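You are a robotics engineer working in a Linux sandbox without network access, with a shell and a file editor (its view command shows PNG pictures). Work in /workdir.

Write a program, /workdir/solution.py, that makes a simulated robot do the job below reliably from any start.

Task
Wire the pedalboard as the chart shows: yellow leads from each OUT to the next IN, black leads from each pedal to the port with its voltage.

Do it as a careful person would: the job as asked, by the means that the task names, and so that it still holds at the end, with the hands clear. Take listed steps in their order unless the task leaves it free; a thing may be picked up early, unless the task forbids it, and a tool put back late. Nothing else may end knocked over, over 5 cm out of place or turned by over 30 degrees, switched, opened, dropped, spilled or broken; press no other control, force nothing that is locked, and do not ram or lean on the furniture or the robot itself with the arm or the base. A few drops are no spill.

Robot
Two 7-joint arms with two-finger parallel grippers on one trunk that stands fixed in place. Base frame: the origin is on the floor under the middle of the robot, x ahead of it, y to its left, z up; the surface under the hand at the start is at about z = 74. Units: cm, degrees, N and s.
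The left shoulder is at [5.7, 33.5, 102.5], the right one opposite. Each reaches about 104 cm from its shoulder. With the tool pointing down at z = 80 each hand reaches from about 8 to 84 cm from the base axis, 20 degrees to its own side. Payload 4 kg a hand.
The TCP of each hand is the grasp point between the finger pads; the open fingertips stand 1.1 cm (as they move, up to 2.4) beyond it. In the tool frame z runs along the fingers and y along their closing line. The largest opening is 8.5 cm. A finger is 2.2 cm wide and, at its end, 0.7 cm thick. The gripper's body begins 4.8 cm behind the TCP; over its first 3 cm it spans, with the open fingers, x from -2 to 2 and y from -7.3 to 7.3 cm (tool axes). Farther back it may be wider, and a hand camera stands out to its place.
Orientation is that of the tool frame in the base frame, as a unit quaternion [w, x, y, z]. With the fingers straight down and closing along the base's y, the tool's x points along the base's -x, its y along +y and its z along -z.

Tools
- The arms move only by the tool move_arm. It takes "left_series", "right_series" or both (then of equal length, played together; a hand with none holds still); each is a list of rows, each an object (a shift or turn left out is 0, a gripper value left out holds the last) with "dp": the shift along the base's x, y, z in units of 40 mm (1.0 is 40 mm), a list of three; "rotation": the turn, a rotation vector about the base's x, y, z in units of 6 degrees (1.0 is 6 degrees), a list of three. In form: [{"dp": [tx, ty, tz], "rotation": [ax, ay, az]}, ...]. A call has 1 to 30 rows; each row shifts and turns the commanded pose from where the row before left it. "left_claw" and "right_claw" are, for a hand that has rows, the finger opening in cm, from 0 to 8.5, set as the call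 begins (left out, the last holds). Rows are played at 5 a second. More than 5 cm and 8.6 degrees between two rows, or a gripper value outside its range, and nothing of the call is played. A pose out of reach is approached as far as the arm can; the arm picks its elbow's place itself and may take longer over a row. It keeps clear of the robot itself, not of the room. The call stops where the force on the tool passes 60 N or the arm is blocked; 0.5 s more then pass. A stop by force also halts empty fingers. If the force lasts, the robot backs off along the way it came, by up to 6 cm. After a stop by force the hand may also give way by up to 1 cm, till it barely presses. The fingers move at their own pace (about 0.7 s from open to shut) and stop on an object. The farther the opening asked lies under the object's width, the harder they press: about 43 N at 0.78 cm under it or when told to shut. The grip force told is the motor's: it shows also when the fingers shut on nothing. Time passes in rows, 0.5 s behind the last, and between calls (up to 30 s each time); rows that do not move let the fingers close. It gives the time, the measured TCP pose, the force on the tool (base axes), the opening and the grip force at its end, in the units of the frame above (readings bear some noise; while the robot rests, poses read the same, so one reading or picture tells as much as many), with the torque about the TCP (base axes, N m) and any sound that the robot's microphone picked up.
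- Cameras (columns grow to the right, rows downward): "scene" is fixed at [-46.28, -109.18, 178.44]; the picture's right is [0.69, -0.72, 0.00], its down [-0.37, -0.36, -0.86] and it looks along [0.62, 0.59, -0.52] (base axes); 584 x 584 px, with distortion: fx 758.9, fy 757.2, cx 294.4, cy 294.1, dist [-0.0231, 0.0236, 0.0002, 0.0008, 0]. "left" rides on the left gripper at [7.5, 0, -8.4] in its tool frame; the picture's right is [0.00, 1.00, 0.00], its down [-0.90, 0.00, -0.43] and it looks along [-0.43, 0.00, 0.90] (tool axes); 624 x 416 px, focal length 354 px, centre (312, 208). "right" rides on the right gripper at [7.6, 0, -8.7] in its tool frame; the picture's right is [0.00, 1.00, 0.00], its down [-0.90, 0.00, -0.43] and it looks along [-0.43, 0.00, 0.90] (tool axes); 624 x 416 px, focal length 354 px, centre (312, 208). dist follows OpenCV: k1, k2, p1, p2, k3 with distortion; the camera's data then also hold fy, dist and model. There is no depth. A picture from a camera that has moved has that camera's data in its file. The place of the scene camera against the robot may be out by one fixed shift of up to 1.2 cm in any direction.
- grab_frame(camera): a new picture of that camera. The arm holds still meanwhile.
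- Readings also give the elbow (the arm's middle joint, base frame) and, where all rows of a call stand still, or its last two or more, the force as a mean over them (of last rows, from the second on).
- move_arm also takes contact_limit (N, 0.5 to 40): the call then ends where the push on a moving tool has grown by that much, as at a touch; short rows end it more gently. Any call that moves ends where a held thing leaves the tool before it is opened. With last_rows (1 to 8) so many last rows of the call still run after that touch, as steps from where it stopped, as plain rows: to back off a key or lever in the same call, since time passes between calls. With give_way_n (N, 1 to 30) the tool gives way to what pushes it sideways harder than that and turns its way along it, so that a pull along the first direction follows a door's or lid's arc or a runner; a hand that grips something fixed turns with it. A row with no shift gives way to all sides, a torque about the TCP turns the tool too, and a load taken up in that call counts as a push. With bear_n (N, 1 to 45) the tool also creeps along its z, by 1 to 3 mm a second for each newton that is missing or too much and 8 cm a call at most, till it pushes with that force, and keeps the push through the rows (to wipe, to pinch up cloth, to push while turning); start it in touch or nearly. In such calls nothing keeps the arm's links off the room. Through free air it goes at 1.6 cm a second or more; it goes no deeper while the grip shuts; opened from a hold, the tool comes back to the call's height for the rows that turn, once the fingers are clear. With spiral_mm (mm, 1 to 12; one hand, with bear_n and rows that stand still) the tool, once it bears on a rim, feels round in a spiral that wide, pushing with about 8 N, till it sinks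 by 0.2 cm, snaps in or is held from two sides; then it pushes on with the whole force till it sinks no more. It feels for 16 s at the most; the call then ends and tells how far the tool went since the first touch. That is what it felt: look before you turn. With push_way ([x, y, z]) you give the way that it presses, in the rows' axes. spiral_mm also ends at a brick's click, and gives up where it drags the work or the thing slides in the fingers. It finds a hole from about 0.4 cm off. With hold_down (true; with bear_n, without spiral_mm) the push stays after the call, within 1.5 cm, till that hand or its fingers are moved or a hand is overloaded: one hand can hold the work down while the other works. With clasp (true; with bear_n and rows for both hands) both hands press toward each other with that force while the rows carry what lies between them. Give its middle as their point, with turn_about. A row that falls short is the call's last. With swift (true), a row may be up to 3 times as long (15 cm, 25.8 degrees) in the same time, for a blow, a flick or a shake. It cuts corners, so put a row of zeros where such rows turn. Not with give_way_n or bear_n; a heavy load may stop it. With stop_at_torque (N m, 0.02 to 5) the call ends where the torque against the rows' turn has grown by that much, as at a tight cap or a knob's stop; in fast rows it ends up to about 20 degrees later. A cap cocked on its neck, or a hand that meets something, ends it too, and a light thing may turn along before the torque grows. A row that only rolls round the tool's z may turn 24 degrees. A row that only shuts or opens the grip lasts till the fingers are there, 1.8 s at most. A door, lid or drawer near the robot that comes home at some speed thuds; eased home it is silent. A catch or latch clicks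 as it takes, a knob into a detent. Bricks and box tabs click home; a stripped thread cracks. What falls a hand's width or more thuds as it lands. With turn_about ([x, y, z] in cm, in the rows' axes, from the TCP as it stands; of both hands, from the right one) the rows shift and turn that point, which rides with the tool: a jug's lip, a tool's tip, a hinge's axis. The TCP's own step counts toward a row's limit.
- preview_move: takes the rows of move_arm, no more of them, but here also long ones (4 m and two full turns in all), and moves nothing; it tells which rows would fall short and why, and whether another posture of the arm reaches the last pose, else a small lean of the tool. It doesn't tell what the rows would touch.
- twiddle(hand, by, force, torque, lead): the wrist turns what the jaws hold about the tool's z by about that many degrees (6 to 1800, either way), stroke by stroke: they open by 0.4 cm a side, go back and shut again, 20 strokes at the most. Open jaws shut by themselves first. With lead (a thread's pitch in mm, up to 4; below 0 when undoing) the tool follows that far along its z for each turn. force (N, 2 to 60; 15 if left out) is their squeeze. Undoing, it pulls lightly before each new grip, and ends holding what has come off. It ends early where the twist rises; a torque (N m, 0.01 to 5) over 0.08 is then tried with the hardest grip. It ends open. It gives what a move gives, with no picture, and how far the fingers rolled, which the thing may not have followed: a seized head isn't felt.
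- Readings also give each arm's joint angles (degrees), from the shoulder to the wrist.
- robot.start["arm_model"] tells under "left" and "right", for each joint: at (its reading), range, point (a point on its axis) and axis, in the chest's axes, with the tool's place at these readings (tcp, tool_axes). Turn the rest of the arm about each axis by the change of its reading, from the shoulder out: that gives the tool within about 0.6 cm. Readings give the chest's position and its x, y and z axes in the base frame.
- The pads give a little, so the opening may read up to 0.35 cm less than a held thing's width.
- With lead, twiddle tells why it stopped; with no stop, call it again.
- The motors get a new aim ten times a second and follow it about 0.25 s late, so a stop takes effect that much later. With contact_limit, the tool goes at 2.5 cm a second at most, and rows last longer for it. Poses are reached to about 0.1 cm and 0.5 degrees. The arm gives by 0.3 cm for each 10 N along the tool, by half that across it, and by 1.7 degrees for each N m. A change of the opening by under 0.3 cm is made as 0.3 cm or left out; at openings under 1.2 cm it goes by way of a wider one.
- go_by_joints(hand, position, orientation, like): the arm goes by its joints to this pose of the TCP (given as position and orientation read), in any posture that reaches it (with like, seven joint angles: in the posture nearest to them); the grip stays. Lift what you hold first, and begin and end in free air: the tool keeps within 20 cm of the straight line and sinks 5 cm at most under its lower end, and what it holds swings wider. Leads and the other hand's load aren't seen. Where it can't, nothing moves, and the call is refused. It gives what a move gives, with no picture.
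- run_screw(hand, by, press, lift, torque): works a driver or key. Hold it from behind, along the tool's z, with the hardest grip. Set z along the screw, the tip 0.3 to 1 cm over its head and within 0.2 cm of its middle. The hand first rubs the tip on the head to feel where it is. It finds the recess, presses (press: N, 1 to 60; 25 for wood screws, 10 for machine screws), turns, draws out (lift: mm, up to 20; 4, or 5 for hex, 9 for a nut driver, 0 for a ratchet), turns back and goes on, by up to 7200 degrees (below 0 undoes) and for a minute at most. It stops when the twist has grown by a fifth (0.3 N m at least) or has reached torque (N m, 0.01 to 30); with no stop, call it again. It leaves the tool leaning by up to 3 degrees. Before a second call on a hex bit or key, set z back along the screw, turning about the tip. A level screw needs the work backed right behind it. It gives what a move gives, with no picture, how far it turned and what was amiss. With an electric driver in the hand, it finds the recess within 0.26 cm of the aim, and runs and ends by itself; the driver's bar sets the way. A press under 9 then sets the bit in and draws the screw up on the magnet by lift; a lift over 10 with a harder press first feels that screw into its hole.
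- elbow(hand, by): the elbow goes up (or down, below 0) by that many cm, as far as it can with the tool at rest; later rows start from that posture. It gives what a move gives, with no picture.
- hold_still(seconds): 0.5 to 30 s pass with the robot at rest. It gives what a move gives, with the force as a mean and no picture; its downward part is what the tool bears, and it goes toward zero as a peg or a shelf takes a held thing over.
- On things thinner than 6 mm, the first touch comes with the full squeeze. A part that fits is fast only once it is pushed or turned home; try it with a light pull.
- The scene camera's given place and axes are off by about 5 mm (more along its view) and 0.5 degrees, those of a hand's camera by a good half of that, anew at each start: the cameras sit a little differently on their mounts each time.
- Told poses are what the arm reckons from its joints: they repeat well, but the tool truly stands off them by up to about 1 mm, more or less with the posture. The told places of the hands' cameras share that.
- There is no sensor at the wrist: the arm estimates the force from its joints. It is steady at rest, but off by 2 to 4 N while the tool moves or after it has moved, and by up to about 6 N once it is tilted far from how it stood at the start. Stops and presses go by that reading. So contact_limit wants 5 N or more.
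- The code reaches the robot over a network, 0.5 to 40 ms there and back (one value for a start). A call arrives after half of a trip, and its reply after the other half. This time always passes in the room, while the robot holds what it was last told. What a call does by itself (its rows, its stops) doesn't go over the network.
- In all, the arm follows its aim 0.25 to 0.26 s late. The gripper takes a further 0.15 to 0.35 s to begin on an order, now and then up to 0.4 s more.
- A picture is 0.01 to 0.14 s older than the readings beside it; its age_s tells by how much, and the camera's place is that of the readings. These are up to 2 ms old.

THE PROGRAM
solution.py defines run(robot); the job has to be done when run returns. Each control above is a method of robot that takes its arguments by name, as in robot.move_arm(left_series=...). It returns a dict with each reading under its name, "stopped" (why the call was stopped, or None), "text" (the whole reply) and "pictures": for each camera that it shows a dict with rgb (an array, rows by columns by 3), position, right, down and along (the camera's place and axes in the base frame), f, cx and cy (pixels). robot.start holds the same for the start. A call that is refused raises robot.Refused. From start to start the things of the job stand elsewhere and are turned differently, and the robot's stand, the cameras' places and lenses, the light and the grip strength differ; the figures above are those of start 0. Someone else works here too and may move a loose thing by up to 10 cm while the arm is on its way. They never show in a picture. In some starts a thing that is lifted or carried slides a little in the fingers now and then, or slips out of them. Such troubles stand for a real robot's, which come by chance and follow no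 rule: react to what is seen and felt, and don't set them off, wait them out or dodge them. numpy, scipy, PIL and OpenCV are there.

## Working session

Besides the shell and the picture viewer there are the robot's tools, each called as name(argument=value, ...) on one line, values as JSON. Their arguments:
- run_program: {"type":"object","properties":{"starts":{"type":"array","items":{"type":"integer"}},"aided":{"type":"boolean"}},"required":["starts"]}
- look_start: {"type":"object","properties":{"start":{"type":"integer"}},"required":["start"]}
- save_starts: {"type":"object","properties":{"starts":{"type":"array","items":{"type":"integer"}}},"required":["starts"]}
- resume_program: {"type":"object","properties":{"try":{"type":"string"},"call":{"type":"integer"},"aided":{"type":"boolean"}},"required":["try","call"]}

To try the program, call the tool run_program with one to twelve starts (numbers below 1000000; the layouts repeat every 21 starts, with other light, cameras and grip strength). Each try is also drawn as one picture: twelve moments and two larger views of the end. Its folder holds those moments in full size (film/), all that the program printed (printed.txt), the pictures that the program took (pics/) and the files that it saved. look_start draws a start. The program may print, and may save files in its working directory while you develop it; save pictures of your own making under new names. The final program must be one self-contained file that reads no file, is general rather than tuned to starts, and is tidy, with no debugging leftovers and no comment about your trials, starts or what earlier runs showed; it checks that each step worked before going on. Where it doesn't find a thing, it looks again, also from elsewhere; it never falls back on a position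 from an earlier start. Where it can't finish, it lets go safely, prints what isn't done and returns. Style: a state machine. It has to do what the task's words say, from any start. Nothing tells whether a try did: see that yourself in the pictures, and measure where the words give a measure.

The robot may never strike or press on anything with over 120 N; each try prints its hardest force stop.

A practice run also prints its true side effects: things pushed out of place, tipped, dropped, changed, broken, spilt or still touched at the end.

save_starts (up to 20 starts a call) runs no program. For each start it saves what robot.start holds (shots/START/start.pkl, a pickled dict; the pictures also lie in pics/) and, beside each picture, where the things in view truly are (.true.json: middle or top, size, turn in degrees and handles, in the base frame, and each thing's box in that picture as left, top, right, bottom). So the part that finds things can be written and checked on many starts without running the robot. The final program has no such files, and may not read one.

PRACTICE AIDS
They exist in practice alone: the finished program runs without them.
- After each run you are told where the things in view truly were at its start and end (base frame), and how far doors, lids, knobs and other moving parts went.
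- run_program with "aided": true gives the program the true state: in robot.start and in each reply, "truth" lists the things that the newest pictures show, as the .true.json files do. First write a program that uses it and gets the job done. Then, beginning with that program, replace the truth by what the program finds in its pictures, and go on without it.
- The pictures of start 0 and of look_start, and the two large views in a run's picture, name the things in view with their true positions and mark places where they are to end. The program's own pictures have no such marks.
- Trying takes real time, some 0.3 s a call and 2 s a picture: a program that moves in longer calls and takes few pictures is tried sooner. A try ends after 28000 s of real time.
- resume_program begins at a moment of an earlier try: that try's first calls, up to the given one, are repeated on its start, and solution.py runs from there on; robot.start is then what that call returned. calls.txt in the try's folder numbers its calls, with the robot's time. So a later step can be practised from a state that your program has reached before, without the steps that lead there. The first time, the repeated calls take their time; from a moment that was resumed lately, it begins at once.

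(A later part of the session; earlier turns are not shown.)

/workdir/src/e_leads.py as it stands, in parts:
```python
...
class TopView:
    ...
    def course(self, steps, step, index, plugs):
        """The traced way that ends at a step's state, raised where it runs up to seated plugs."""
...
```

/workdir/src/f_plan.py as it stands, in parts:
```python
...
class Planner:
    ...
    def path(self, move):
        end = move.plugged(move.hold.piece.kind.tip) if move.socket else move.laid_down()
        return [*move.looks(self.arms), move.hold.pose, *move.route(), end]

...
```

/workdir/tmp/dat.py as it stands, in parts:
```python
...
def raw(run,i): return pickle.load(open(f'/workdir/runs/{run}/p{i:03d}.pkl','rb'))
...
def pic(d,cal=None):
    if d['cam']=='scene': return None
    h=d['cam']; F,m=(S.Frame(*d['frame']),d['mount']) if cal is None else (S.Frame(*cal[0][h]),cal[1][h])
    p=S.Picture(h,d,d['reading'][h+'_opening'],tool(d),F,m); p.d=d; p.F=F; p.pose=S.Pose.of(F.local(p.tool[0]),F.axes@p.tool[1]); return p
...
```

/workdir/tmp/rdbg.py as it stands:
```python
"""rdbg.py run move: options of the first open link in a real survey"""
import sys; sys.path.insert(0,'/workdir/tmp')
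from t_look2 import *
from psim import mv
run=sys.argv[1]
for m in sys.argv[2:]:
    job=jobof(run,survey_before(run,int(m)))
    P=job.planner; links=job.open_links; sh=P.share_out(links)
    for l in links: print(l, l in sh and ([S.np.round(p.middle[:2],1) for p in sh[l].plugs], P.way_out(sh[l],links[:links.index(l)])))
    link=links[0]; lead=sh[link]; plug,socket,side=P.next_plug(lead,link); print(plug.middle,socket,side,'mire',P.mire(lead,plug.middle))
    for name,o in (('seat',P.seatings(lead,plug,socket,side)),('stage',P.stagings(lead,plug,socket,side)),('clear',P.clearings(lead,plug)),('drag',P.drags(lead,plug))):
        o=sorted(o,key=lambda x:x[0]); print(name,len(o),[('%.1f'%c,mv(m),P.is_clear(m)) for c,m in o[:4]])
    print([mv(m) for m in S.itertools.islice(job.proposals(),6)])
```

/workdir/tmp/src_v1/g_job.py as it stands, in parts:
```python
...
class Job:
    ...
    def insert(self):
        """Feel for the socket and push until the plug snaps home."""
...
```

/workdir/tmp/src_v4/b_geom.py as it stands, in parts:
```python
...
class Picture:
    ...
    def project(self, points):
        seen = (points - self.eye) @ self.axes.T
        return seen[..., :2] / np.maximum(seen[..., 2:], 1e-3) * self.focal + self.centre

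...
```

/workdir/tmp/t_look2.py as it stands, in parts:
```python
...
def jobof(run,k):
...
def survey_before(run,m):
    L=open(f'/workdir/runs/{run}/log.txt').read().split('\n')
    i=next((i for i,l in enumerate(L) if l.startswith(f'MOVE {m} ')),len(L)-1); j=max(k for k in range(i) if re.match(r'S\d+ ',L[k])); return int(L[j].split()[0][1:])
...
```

View /workdir/tmp/v2.png

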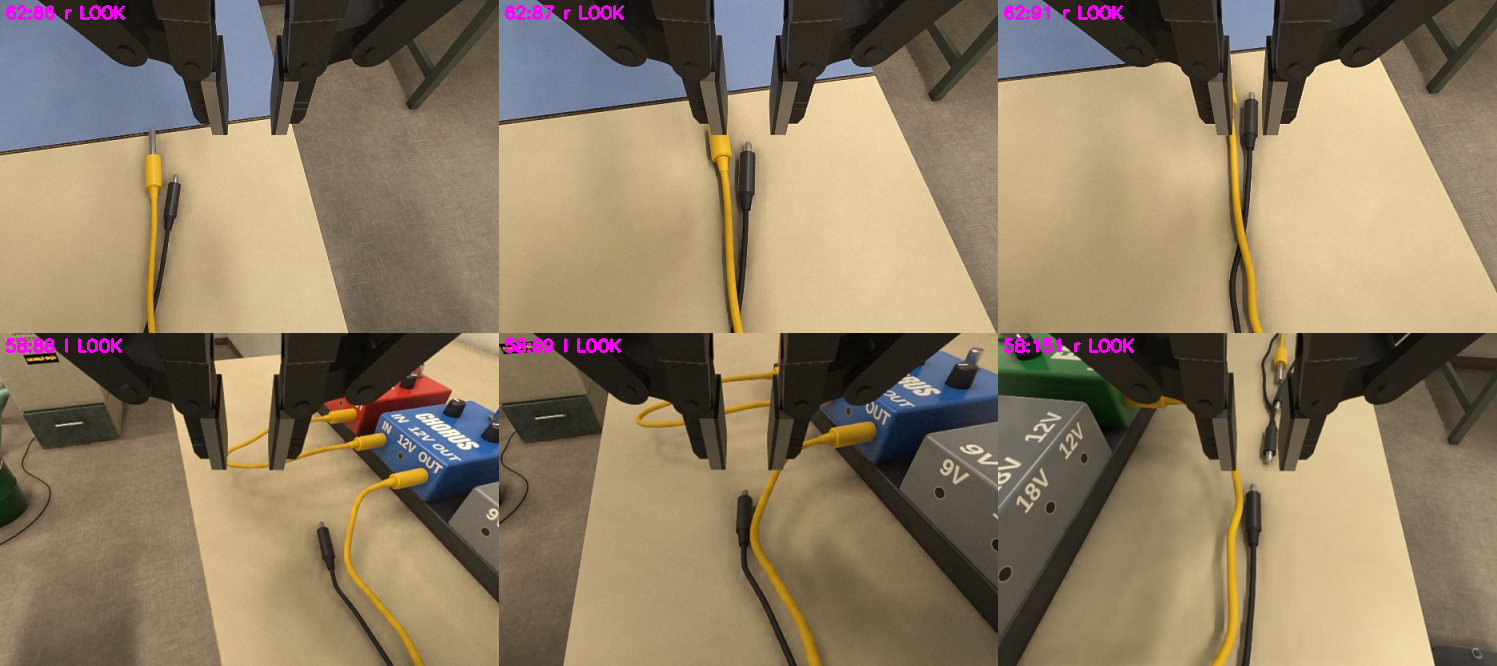

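View /workdir/tmp/v.png

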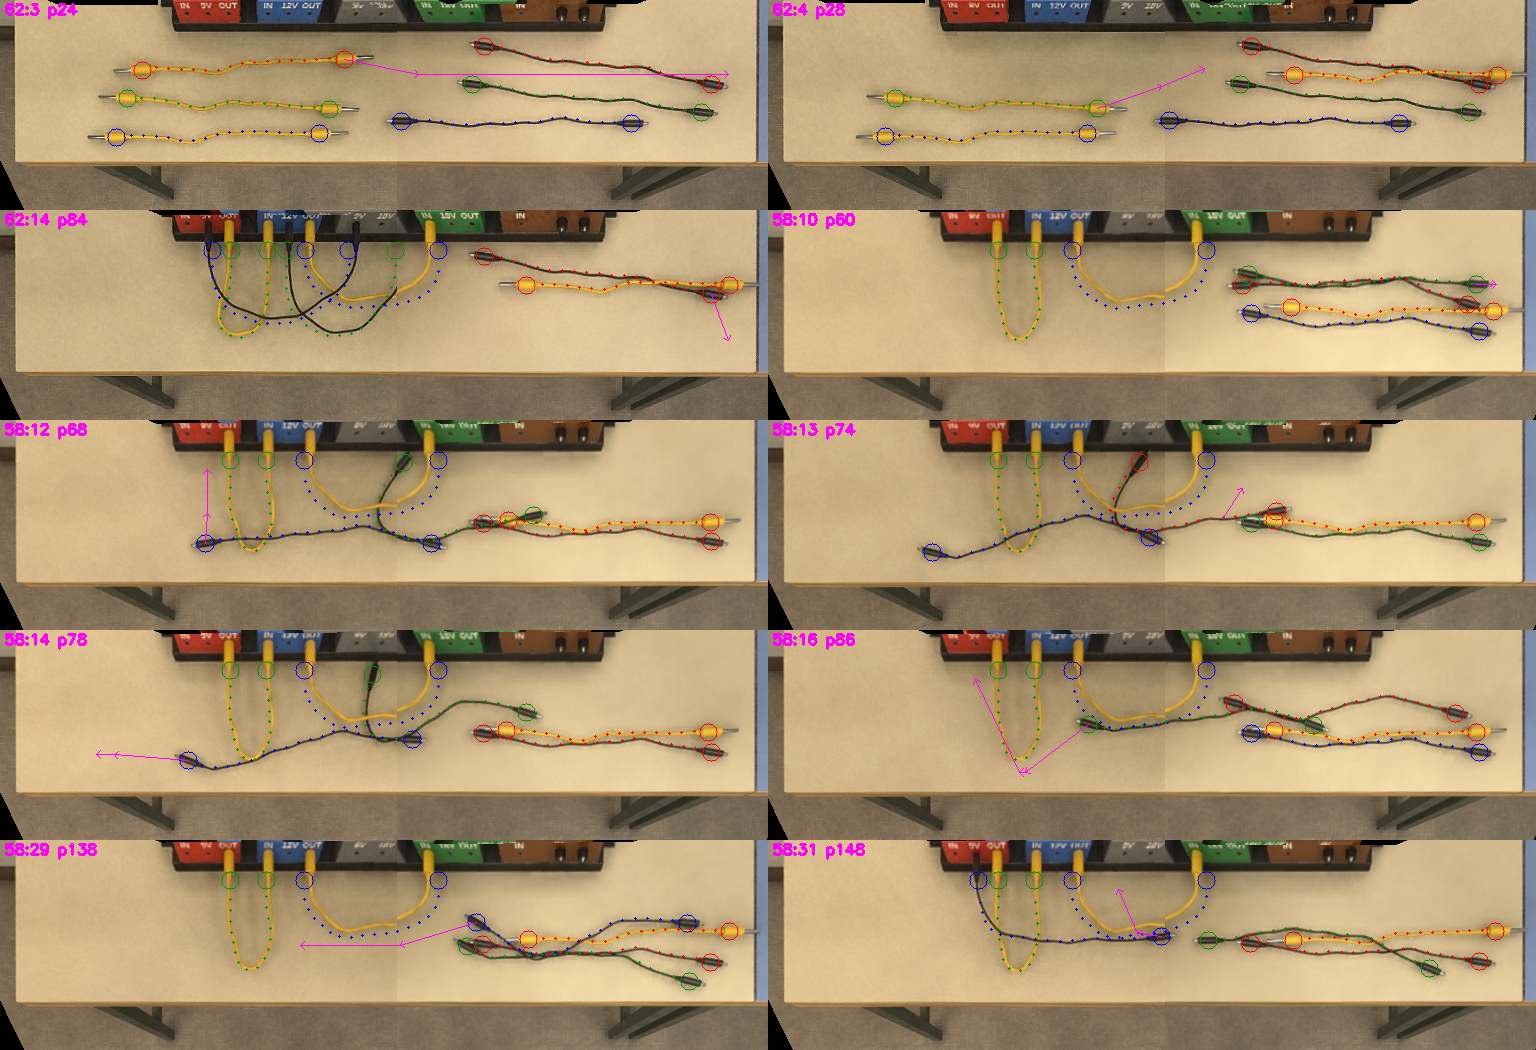

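```bash
cd /workdir; python3 tmp/rdbg.py 020_start62 14 | cut -c1-330; python3 tmp/rdbg.py 020_start58 16 31 | cut -c1-330; python3 tmp/rdbg.py 020_start53 9 13 | cut -c1-330;
```

```text
black lead between grey 18V and green 18V ([array([ -8.6, -53.3]), array([ -2.5, -16.6])], (0.0, None))
yellow lead between green OUT and brown IN ([array([ -7.2, -23.5]), array([ -7.2, -56.2])], (0.0, None))
[ -2.53 -16.63   0.55] grey 18V 1.0 mire 0.0
seat 64 [('inf', 'l B(-3,-17)t12>gre18V', False), ('inf', 'l B(-3,-17)t12>gre18V', False), ('inf', 'l B(-3,-17)t12>gre18V', False), ('inf', 'l B(-3,-17)t12>gre18V', False)]
stage 0 []
clear 0 []
drag 29 [('74.8', 'r B(-9,-53)>(-16,-56)', True), ('75.5', 'r B(-9,-53)t12>(-16,-56)', True), ('75.5', 'r B(-9,-53)t-12>(-16,-56)', True), ('75.8', 'r B(-9,-53)T>(-16,-56)', True)]
['r B(-9,-53)>(-16,-56)', 'r B(-9,-53)t12>(-16,-56)', 'r B(-9,-53)t-12>(-16,-56)', 'r B(-9,-53)T>(-16,-56)', 'r B(-9,-53)t24>(-16,-56)', 'r B(-9,-53)t-24>(-16,-56)']
black lead between red 9V and grey 9V ([array([-10.2,   7.8]), array([-10.4, -28.4])], (0.0, None))
black lead between blue 12V and grey 12V ([array([ -8.4, -51.4]), array([ -6.8, -15.6])], (0.0, None))
black lead between grey 18V and green 18V ([array([-14.7, -55.1]), array([-11.8, -18.5])], (0.0, None))
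yellow lead between green OUT and brown IN ([array([-11.5, -54.7]), array([-11.3, -22.1])], (0.0, None))
[-10.19   7.81   0.55] red 9V 1.0 mire 28.487880623337066
seat 64 [('40.0', 'l B(-10,8)t12>red9V', True), ('40.3', 'l B(-10,8)t12>red9V', True), ('40.5', 'l B(-10,8)t12>red9V', True), ('41.1', 'l B(-10,8)t12>red9V', True)]
stage 30 [('52.7', 'l B(-10,8)>(-16,25)', True), ('53.4', 'l B(-10,8)t12>(-16,25)', True), ('53.4', 'l B(-10,8)t-12>(-16,25)', True), ('53.4', 'r B(-10,8)t12>(-16,25)', True)]
clear 0 []
drag 18 [('70.4', 'r B(-10,-28)>(-9,-58)', True), ('70.6', 'r B(-10,-28)T>(-9,-58)', True), ('71.1', 'r B(-10,-28)t12>(-9,-58)', True), ('71.1', 'r B(-10,-28)t-12>(-9,-58)', True)]
['l B(-10,8)t12>red9V', 'l B(-10,8)t12>red9V', 'l B(-10,8)t12>red9V', 'l B(-10,8)t12>red9V', 'l B(-10,8)t20>red9V', 'l B(-10,8)t20>red9V']
black lead between red 9V and grey 9V ([array([-10.6,  -4. ]), array([-1.6, 25.5])], (0.0, None))
black lead between blue 12V and grey 12V ([array([-15.8, -47.2]), array([-11.2, -11.4])], (0.0, None))
black lead between grey 18V and green 18V ([array([-14.7, -55.2]), array([-11.6, -18.3])], (0.0, None))
yellow lead between green OUT and brown IN ([array([-11.2, -25.3]), array([ -9.8, -57.8])], (0.0, None))
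[-10.63  -3.97   0.55] grey 9V -1.0 mire 32.48905923536752
seat 8 [('40.0', 'r B(-11,-4)t12>gre9V', True), ('41.5', 'l B(-11,-4)t20>gre9V', True), ('41.5', 'r B(-11,-4)t20>gre9V', True), ('41.6', 'l B(-11,-4)t12>gre9V', True)]
stage 28 [('54.4', 'l B(-11,-4)>(-15,-5)', False), ('54.4', 'r B(-11,-4)>(-15,-5)', True), ('55.1', 'l B(-11,-4)t12>(-15,-5)', True), ('55.1', 'r B(-11,-4)t12>(-15,-5)', True)]
clear 0 []
drag 4 [('40.4', 'l B(-2,26)t12>(-16,46)', True), ('41.9', 'l B(-2,26)t20>(-16,46)', True), ('42.4', 'l B(-2,26)t6>(-16,46)', True), ('46.4', 'l B(-2,26)t28>(-16,46)', True)]
['r B(-11,-4)t12>gre9V', 'l B(-2,26)t12>(-16,46)', 'l B(-11,-4)t20>gre9V', 'r B(-11,-4)t20>gre9V', 'l B(-11,-4)t12>gre9V', 'l B(-2,26)t20>(-16,46)']
black lead between red 9V and grey 9V ([array([ -5.3, -30.6]), array([-9.4,  6.2])], (0.0, None))
black lead between blue 12V and grey 12V ([array([-17.8,  -4.7]), array([-14.9, -41.8])], (0.0, None))
black lead between grey 18V and green 18V ([array([ -4.7, -20.6]), array([-14.8, -56. ])], (0.0, None))
yellow lead between green OUT and brown IN ([array([ -7.1, -22.2]), array([-10.4, -54.6])], (0.0, None))
[-9.41  6.24  0.17] red 9V 1.0 mire 56.97511369405251
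seat 0 []
stage 58 [('62.4', 'l Bc(-9,2)>(-14,-3)', True), ('62.4', 'r Bc(-9,2)>(-14,-3)', True), ('63.4', 'l Bc(-9,2)T>(-14,-3)', True), ('63.4', 'r Bc(-9,2)T>(-14,-3)', True)]
clear 0 []
drag 0 []
['l Bc(-9,2)>(-14,-3)', 'r Bc(-9,2)>(-14,-3)', 'l Bc(-9,2)T>(-14,-3)', 'r Bc(-9,2)T>(-14,-3)', 'l Bc(-9,-0)>(-13,-5)', 'r Bc(-9,-0)>(-13,-5)']
black lead between red 9V and grey 9V ([array([ -5.3, -30.6]), array([-9.4,  6.5])], (0.0, None))
black lead between blue 12V and grey 12V ([array([-15. , -41.8]), array([-17.7,  -4.8])], (0.0, None))
black lead between grey 18V and green 18V ([array([-14.9, -56. ]), array([ -4.8, -20.5])], (0.0, None))
yellow lead between green OUT and brown IN ([array([-10.5, -54.6]), array([ -7.2, -22.2])], (0.0, None))
[-9.35  6.52  0.55] red 9V 1.0 mire 45.64477562884427
seat 64 [('40.0', 'l B(-9,7)t12>red9V', True), ('40.0', 'l B(-9,7)t12>red9V', True), ('40.1', 'l B(-9,7)t12>red9V', True), ('40.4', 'l B(-9,7)t12>red9V', True)]
stage 84 [('56.0', 'l B(-9,7)>(-16,18)', True), ('56.8', 'l B(-9,7)t12>(-16,18)', True), ('56.8', 'l B(-9,7)t-12>(-16,18)', True), ('56.8', 'r B(-9,7)t12>(-16,18)', True)]
clear 0 []
drag 2 [('31.2', 'r B(-5,-31)R>(-7,-51)', False), ('32.2', 'r B(-5,-31)TR>(-7,-51)', False)]
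['l B(-9,7)t12>red9V', 'l B(-9,7)t12>red9V', 'l B(-9,7)t12>red9V', 'l B(-9,7)t12>red9V', 'l B(-9,7)t12>red9V', 'l B(-9,7)t12>red9V']
```

```bash
cd /workdir; python3 tmp/t_look2.py 020_start53 020_start58 020_start62 | cut -c1-220;  python3 tmp/sv.py 020_start53:2,3,4,9,13,21,22,23,24,25,26,27; python3 tmp/br.py 020_start55 020_start63 020_start43
```

```text
53/10 Piece [-8.9 -2.4  0.2] search [0.64] [86]
53/13 Plug [-9.4  6.5  0.6] search [0.56] [105]
53/14 Plug [-9.4  6.5  0.6] search [0.56] [108]
53/15 Plug [-9.4  6.6  0.6] search [0.58] [111]
53/16 Plug [-9.4  6.5  0.6] search [0.57] [114]
53/17 Plug [-9.4  6.7  0.6] search [0.57] [117]
53/18 Piece [-8.9  2.5  0.2] search [0.49] [120]
53/19 Plug [-9.4  6.7  0.6] search [0.56] [123]
58/21 Plug [-10.4 -28.5   0.6] search [0.72, 0.71] free [-10.35 -28.61   0.48] y-112 p8 m0.69 flat m0.66 gap 3.59 reach 16.5 [108, 109]
58/23 Plug [-10.4 -28.4   0.6] search [0.7, 0.68] free [-10.34 -28.56   0.41] y-113 p12 m0.71 flat m0.68 gap 2.92 reach 13.9 [116, 117]
62/31 Piece [ -4.8 -28.    0.2] search [0.83, 0.86] free [ -6.08 -28.26   3.26] y91 p54 m0.86 gap 0.17 reach -2.8 [154, 155]
== 020_start55
1 rB(-9,-38,y-96)t-34>(-12,-54,y-97) | 2 rY(-9,6,y-87)t12>greenIN | 3 lY(-16,37,y90)>(-16,53,y90) | 4 lY(-14,13,y86)t12>blueOUT | 5 lY(-17,20,y-91)t12>blueIN | 6 lY(-19,39,y101)t12>redOUT | 7 lB(-16,-5,y89)t6>red9V | 8 rB(-17,-3,y-93)t12>grey9V | 9 rB(-13,-15,y103)t20>blue12V | 10 lYc(-2,36,y84)>(-13,45,y108) | 11 lY(-15,49,y108)>(-9,51,y97) | 12 lY(-9,51,y97)>(-15,50,y107) | 13 lYc(-14,46,y107)>(-8,47,y97) | 14 lYc(-8,40,y89)>(-14,39,y89) | 15 lYc(-16,40,y79)>(-9,41,y79) | 16 lY(-9,51,y94)>(-13,51,y95) | 17 lY(-14,51,y96)>(-9,51,y87) | 18 rB(-9,-14,y75)R>(-15,-13,y95) | 19 rB(-8,-18,y-80)t12>grey12V | 20 rB(-15,-13,y97)t12>grey18V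 | 21 rB(-13,-30,y-85)t12>green18V | 22 lYc(-10,27,y-93)>(-13,3,y-94) | 23 lY(-13,27,y93)>(-18,42,y94) | 24 rY(-18,10,y-80)t20>brownIN | 25 rY(-17,-2,y99)t20>greenOUT rock
== 020_start63
1 rB(-7,-41,y-87)t-34>(-15,-54,y-98) | 2 rB(-5,-37,y-110)t-24>(-10,-54,y-97) | 3 rY(-4,11,y-93)R>(-9,-59,y-92) ? | 4 lY(-8,8,y-93)t28>greenIN rock | 5 lY(-14,12,y81)t12>blueOUT ? | 6 lY(-18,6,y-94)t12>blueIN rock rock rock !SEAT | 7 lY@(-3,16,y0)t12>blueIN ? | 8 lY(-16,40,y89)t12>redOUT ? | 9 rB(-10,-18,y82)>(-16,-5,y93) ? | 10 lB(-16,-5,y91)t12>red9V ? | 11 lB(-15,-4,y-87)t12>grey9V ? | 12 rB(-3,-53,y-89)>(-7,-60,y-97) | 13 rB(-4,-18,y101)R>(-16,3,y97) | 14 lB(-17,3,y90)t12>blue12V ? | 15 rY(-13,-36,y-89)t-44>(-13,-56,y-89) | 16 rY(-14,-56,y-92)>(-9,-59,y-81) | 17 rB(-12,-19,y-97)R>(-16,-17,y-103) | 18 rB(-12,-31,y-68)R>(-16,-51,y-110) | 19 rB(-11,-19,y-91)R>(-7,-18,y-84) | 20 rBc(-9,-23,y66)>(-13,-22,y83) | 21 rB(-8,-18,y-67)t12>grey12V | 22 rB(-11,-13,y79)t12>grey18V | 23 rYc(-13,-33,y107)>(-10,-31,y92) | 24 rB(-16,-30,y-91)t12>green18V | 25 rY(-12,-24,y97)t20>greenOUT rock | 26 rY(-17,-42,y-92)t20>brownIN rock
== 020_start43
1 rB(-16,-49,y-111)>(-16,-53,y-105) | 2 rB(-16,-41,y-87)>(-13,-58,y-93) | 3 rY(-4,-4,y-97)R>(-7,-58,y-92) | 4 rY(-9,6,y-82)t12>greenIN rock | 5 lY(-3,40,y74)>(-10,53,y97) | 6 lY(-17,12,y91)t12>blueOUT spi | 7 lY(-7,21,y-88)t12>blueIN rock | 8 lY(-16,41,y89)t12>redOUT rock | 9 lB(-14,-4,y93)>(-16,28,y95) | 10 lB(-16,28,y94)t12>red9V !WITHDRAW | 11 lB(-16,28,y72)t20>red9V !WITHDRAW | 12 lB(-8,27,y54)t6>red9V | 13 rB(-14,-4,y-84)t12>grey9V | 14 rB(-6,-18,y76)t20>blue12V | 15 rB(-14,-18,y-102)R>(-7,-17,y-84) | 16 rY(-8,-42,y-84)>(-7,-56,y-87) | 17 rY(-7,-57,y-88)>(-12,-58,y-96) | 18 rB(-8,-17,y-78)R>(-13,-17,y-97) !GRASP | 19 rB(-8,-17,y-78)R>(-16,-13,y-105) | 20 rB(-16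,-13,y-90)t12>grey12V | 21 rBc(-7,-19,y90)t-12>(-12,-23,y88) | 22 rB(-10,-15,y69)t12>grey18V | 23 rB(-14,-30,y-93)t12>green18V | 24 rY(-9,-26,y88)t20>greenOUT | 25 rY(-16,-41,y-91)t20>brownIN
```

View /workdir/tmp/v.png

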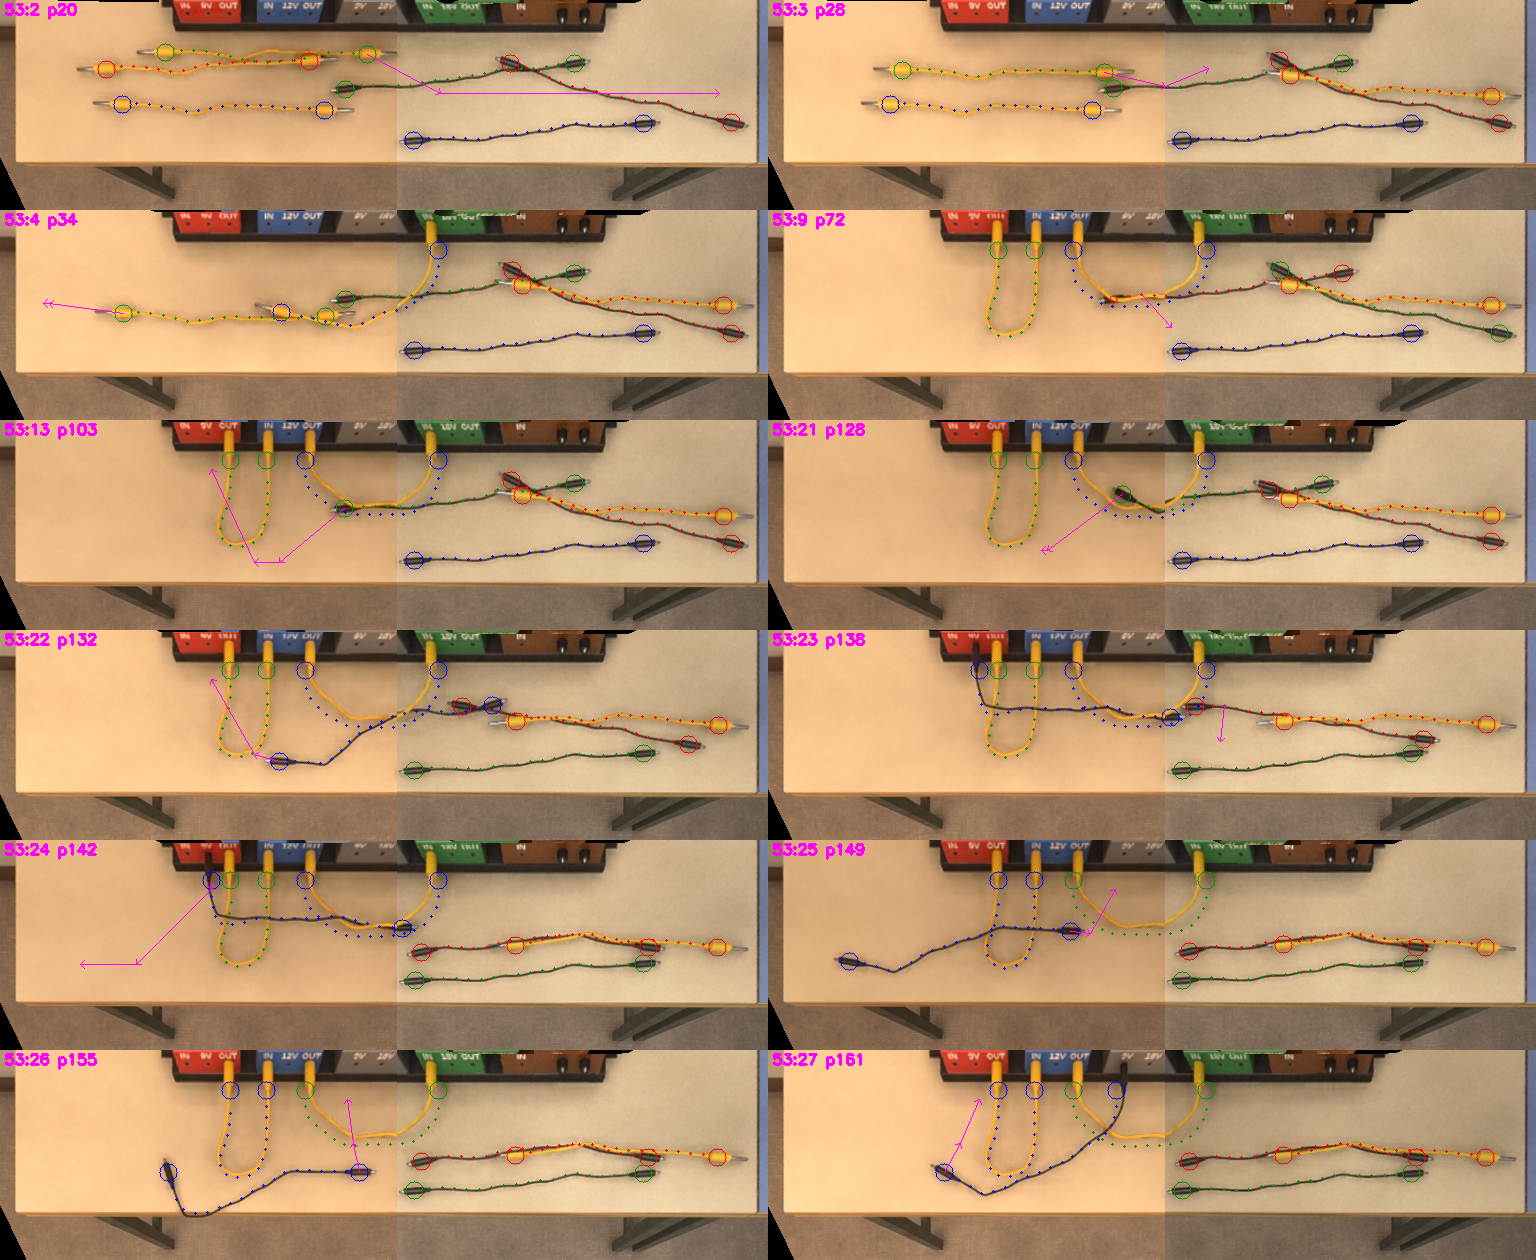

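```bash
cd /workdir; cat > tmp/t_loop.py <<'EOF'
import sys; sys.path.insert(0,'/workdir/tmp')
from t_look2 import *
ims=[]
for a in sys.argv[1:]:
    run,m,ps=a.split(':'); job=jobof(run,survey_before(run,int(m)))
    for i in ps.split(','):
        p=pic(raw(run,int(i))); im=np.ascontiguousarray(p.rgb[...,::-1].astype(np.uint8))
        for l in job.planner.leads:
            if len(l.sockets)==2:
                for q in p.project(l.course): cv2.circle(im,(int(q[0]),int(q[1])),2,(255,0,0),-1)
                for q in p.project(l.course-S.UP): cv2.circle(im,(int(q[0]),int(q[1])),1,(0,0,255),-1)
                print(l.course[l.course[:,0].argmin()].round(1),end=' ')
        print(); ims.append(cv2.resize(cv2.rotate(im,cv2.ROTATE_180),None,fx=.8,fy=.8))
while len(ims)%3: ims.append(ims[0]*0)
cv2.imwrite('tmp/v.png',np.vstack([np.hstack(ims[i:i+3]) for i in range(0,len(ims),3)]))
EOF
grep -A5 "^MOVE 3[45] " runs/020_start58/log.txt | grep pic; python3 tmp/t_loop.py 020_start58:16:88,89 020_start58:31:150,151 020_start53:13:105 020_start53:10:86
```

```text
   #572 pic 169 right LOOK 
   #574 pic 170 right LOOK 
   #592 pic 175 right LOOK 
   #594 pic 176 right LOOK 
[-10.9   2.6   3.3] [-15.9  18.7   1.6] 
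[-10.9   2.6   3.3] [-15.9  18.7   1.6] 
[-10.8   2.9   3.3] [-16.1  19.7   1.5] 
[-10.8   2.9   3.3] [-16.1  19.7   1.5] 
[-10.3   1.6   3.4] [-15.4  23.9   1.8] 
[-10.6   1.9   3.3] [-15.4  22.8   1.8] 
```

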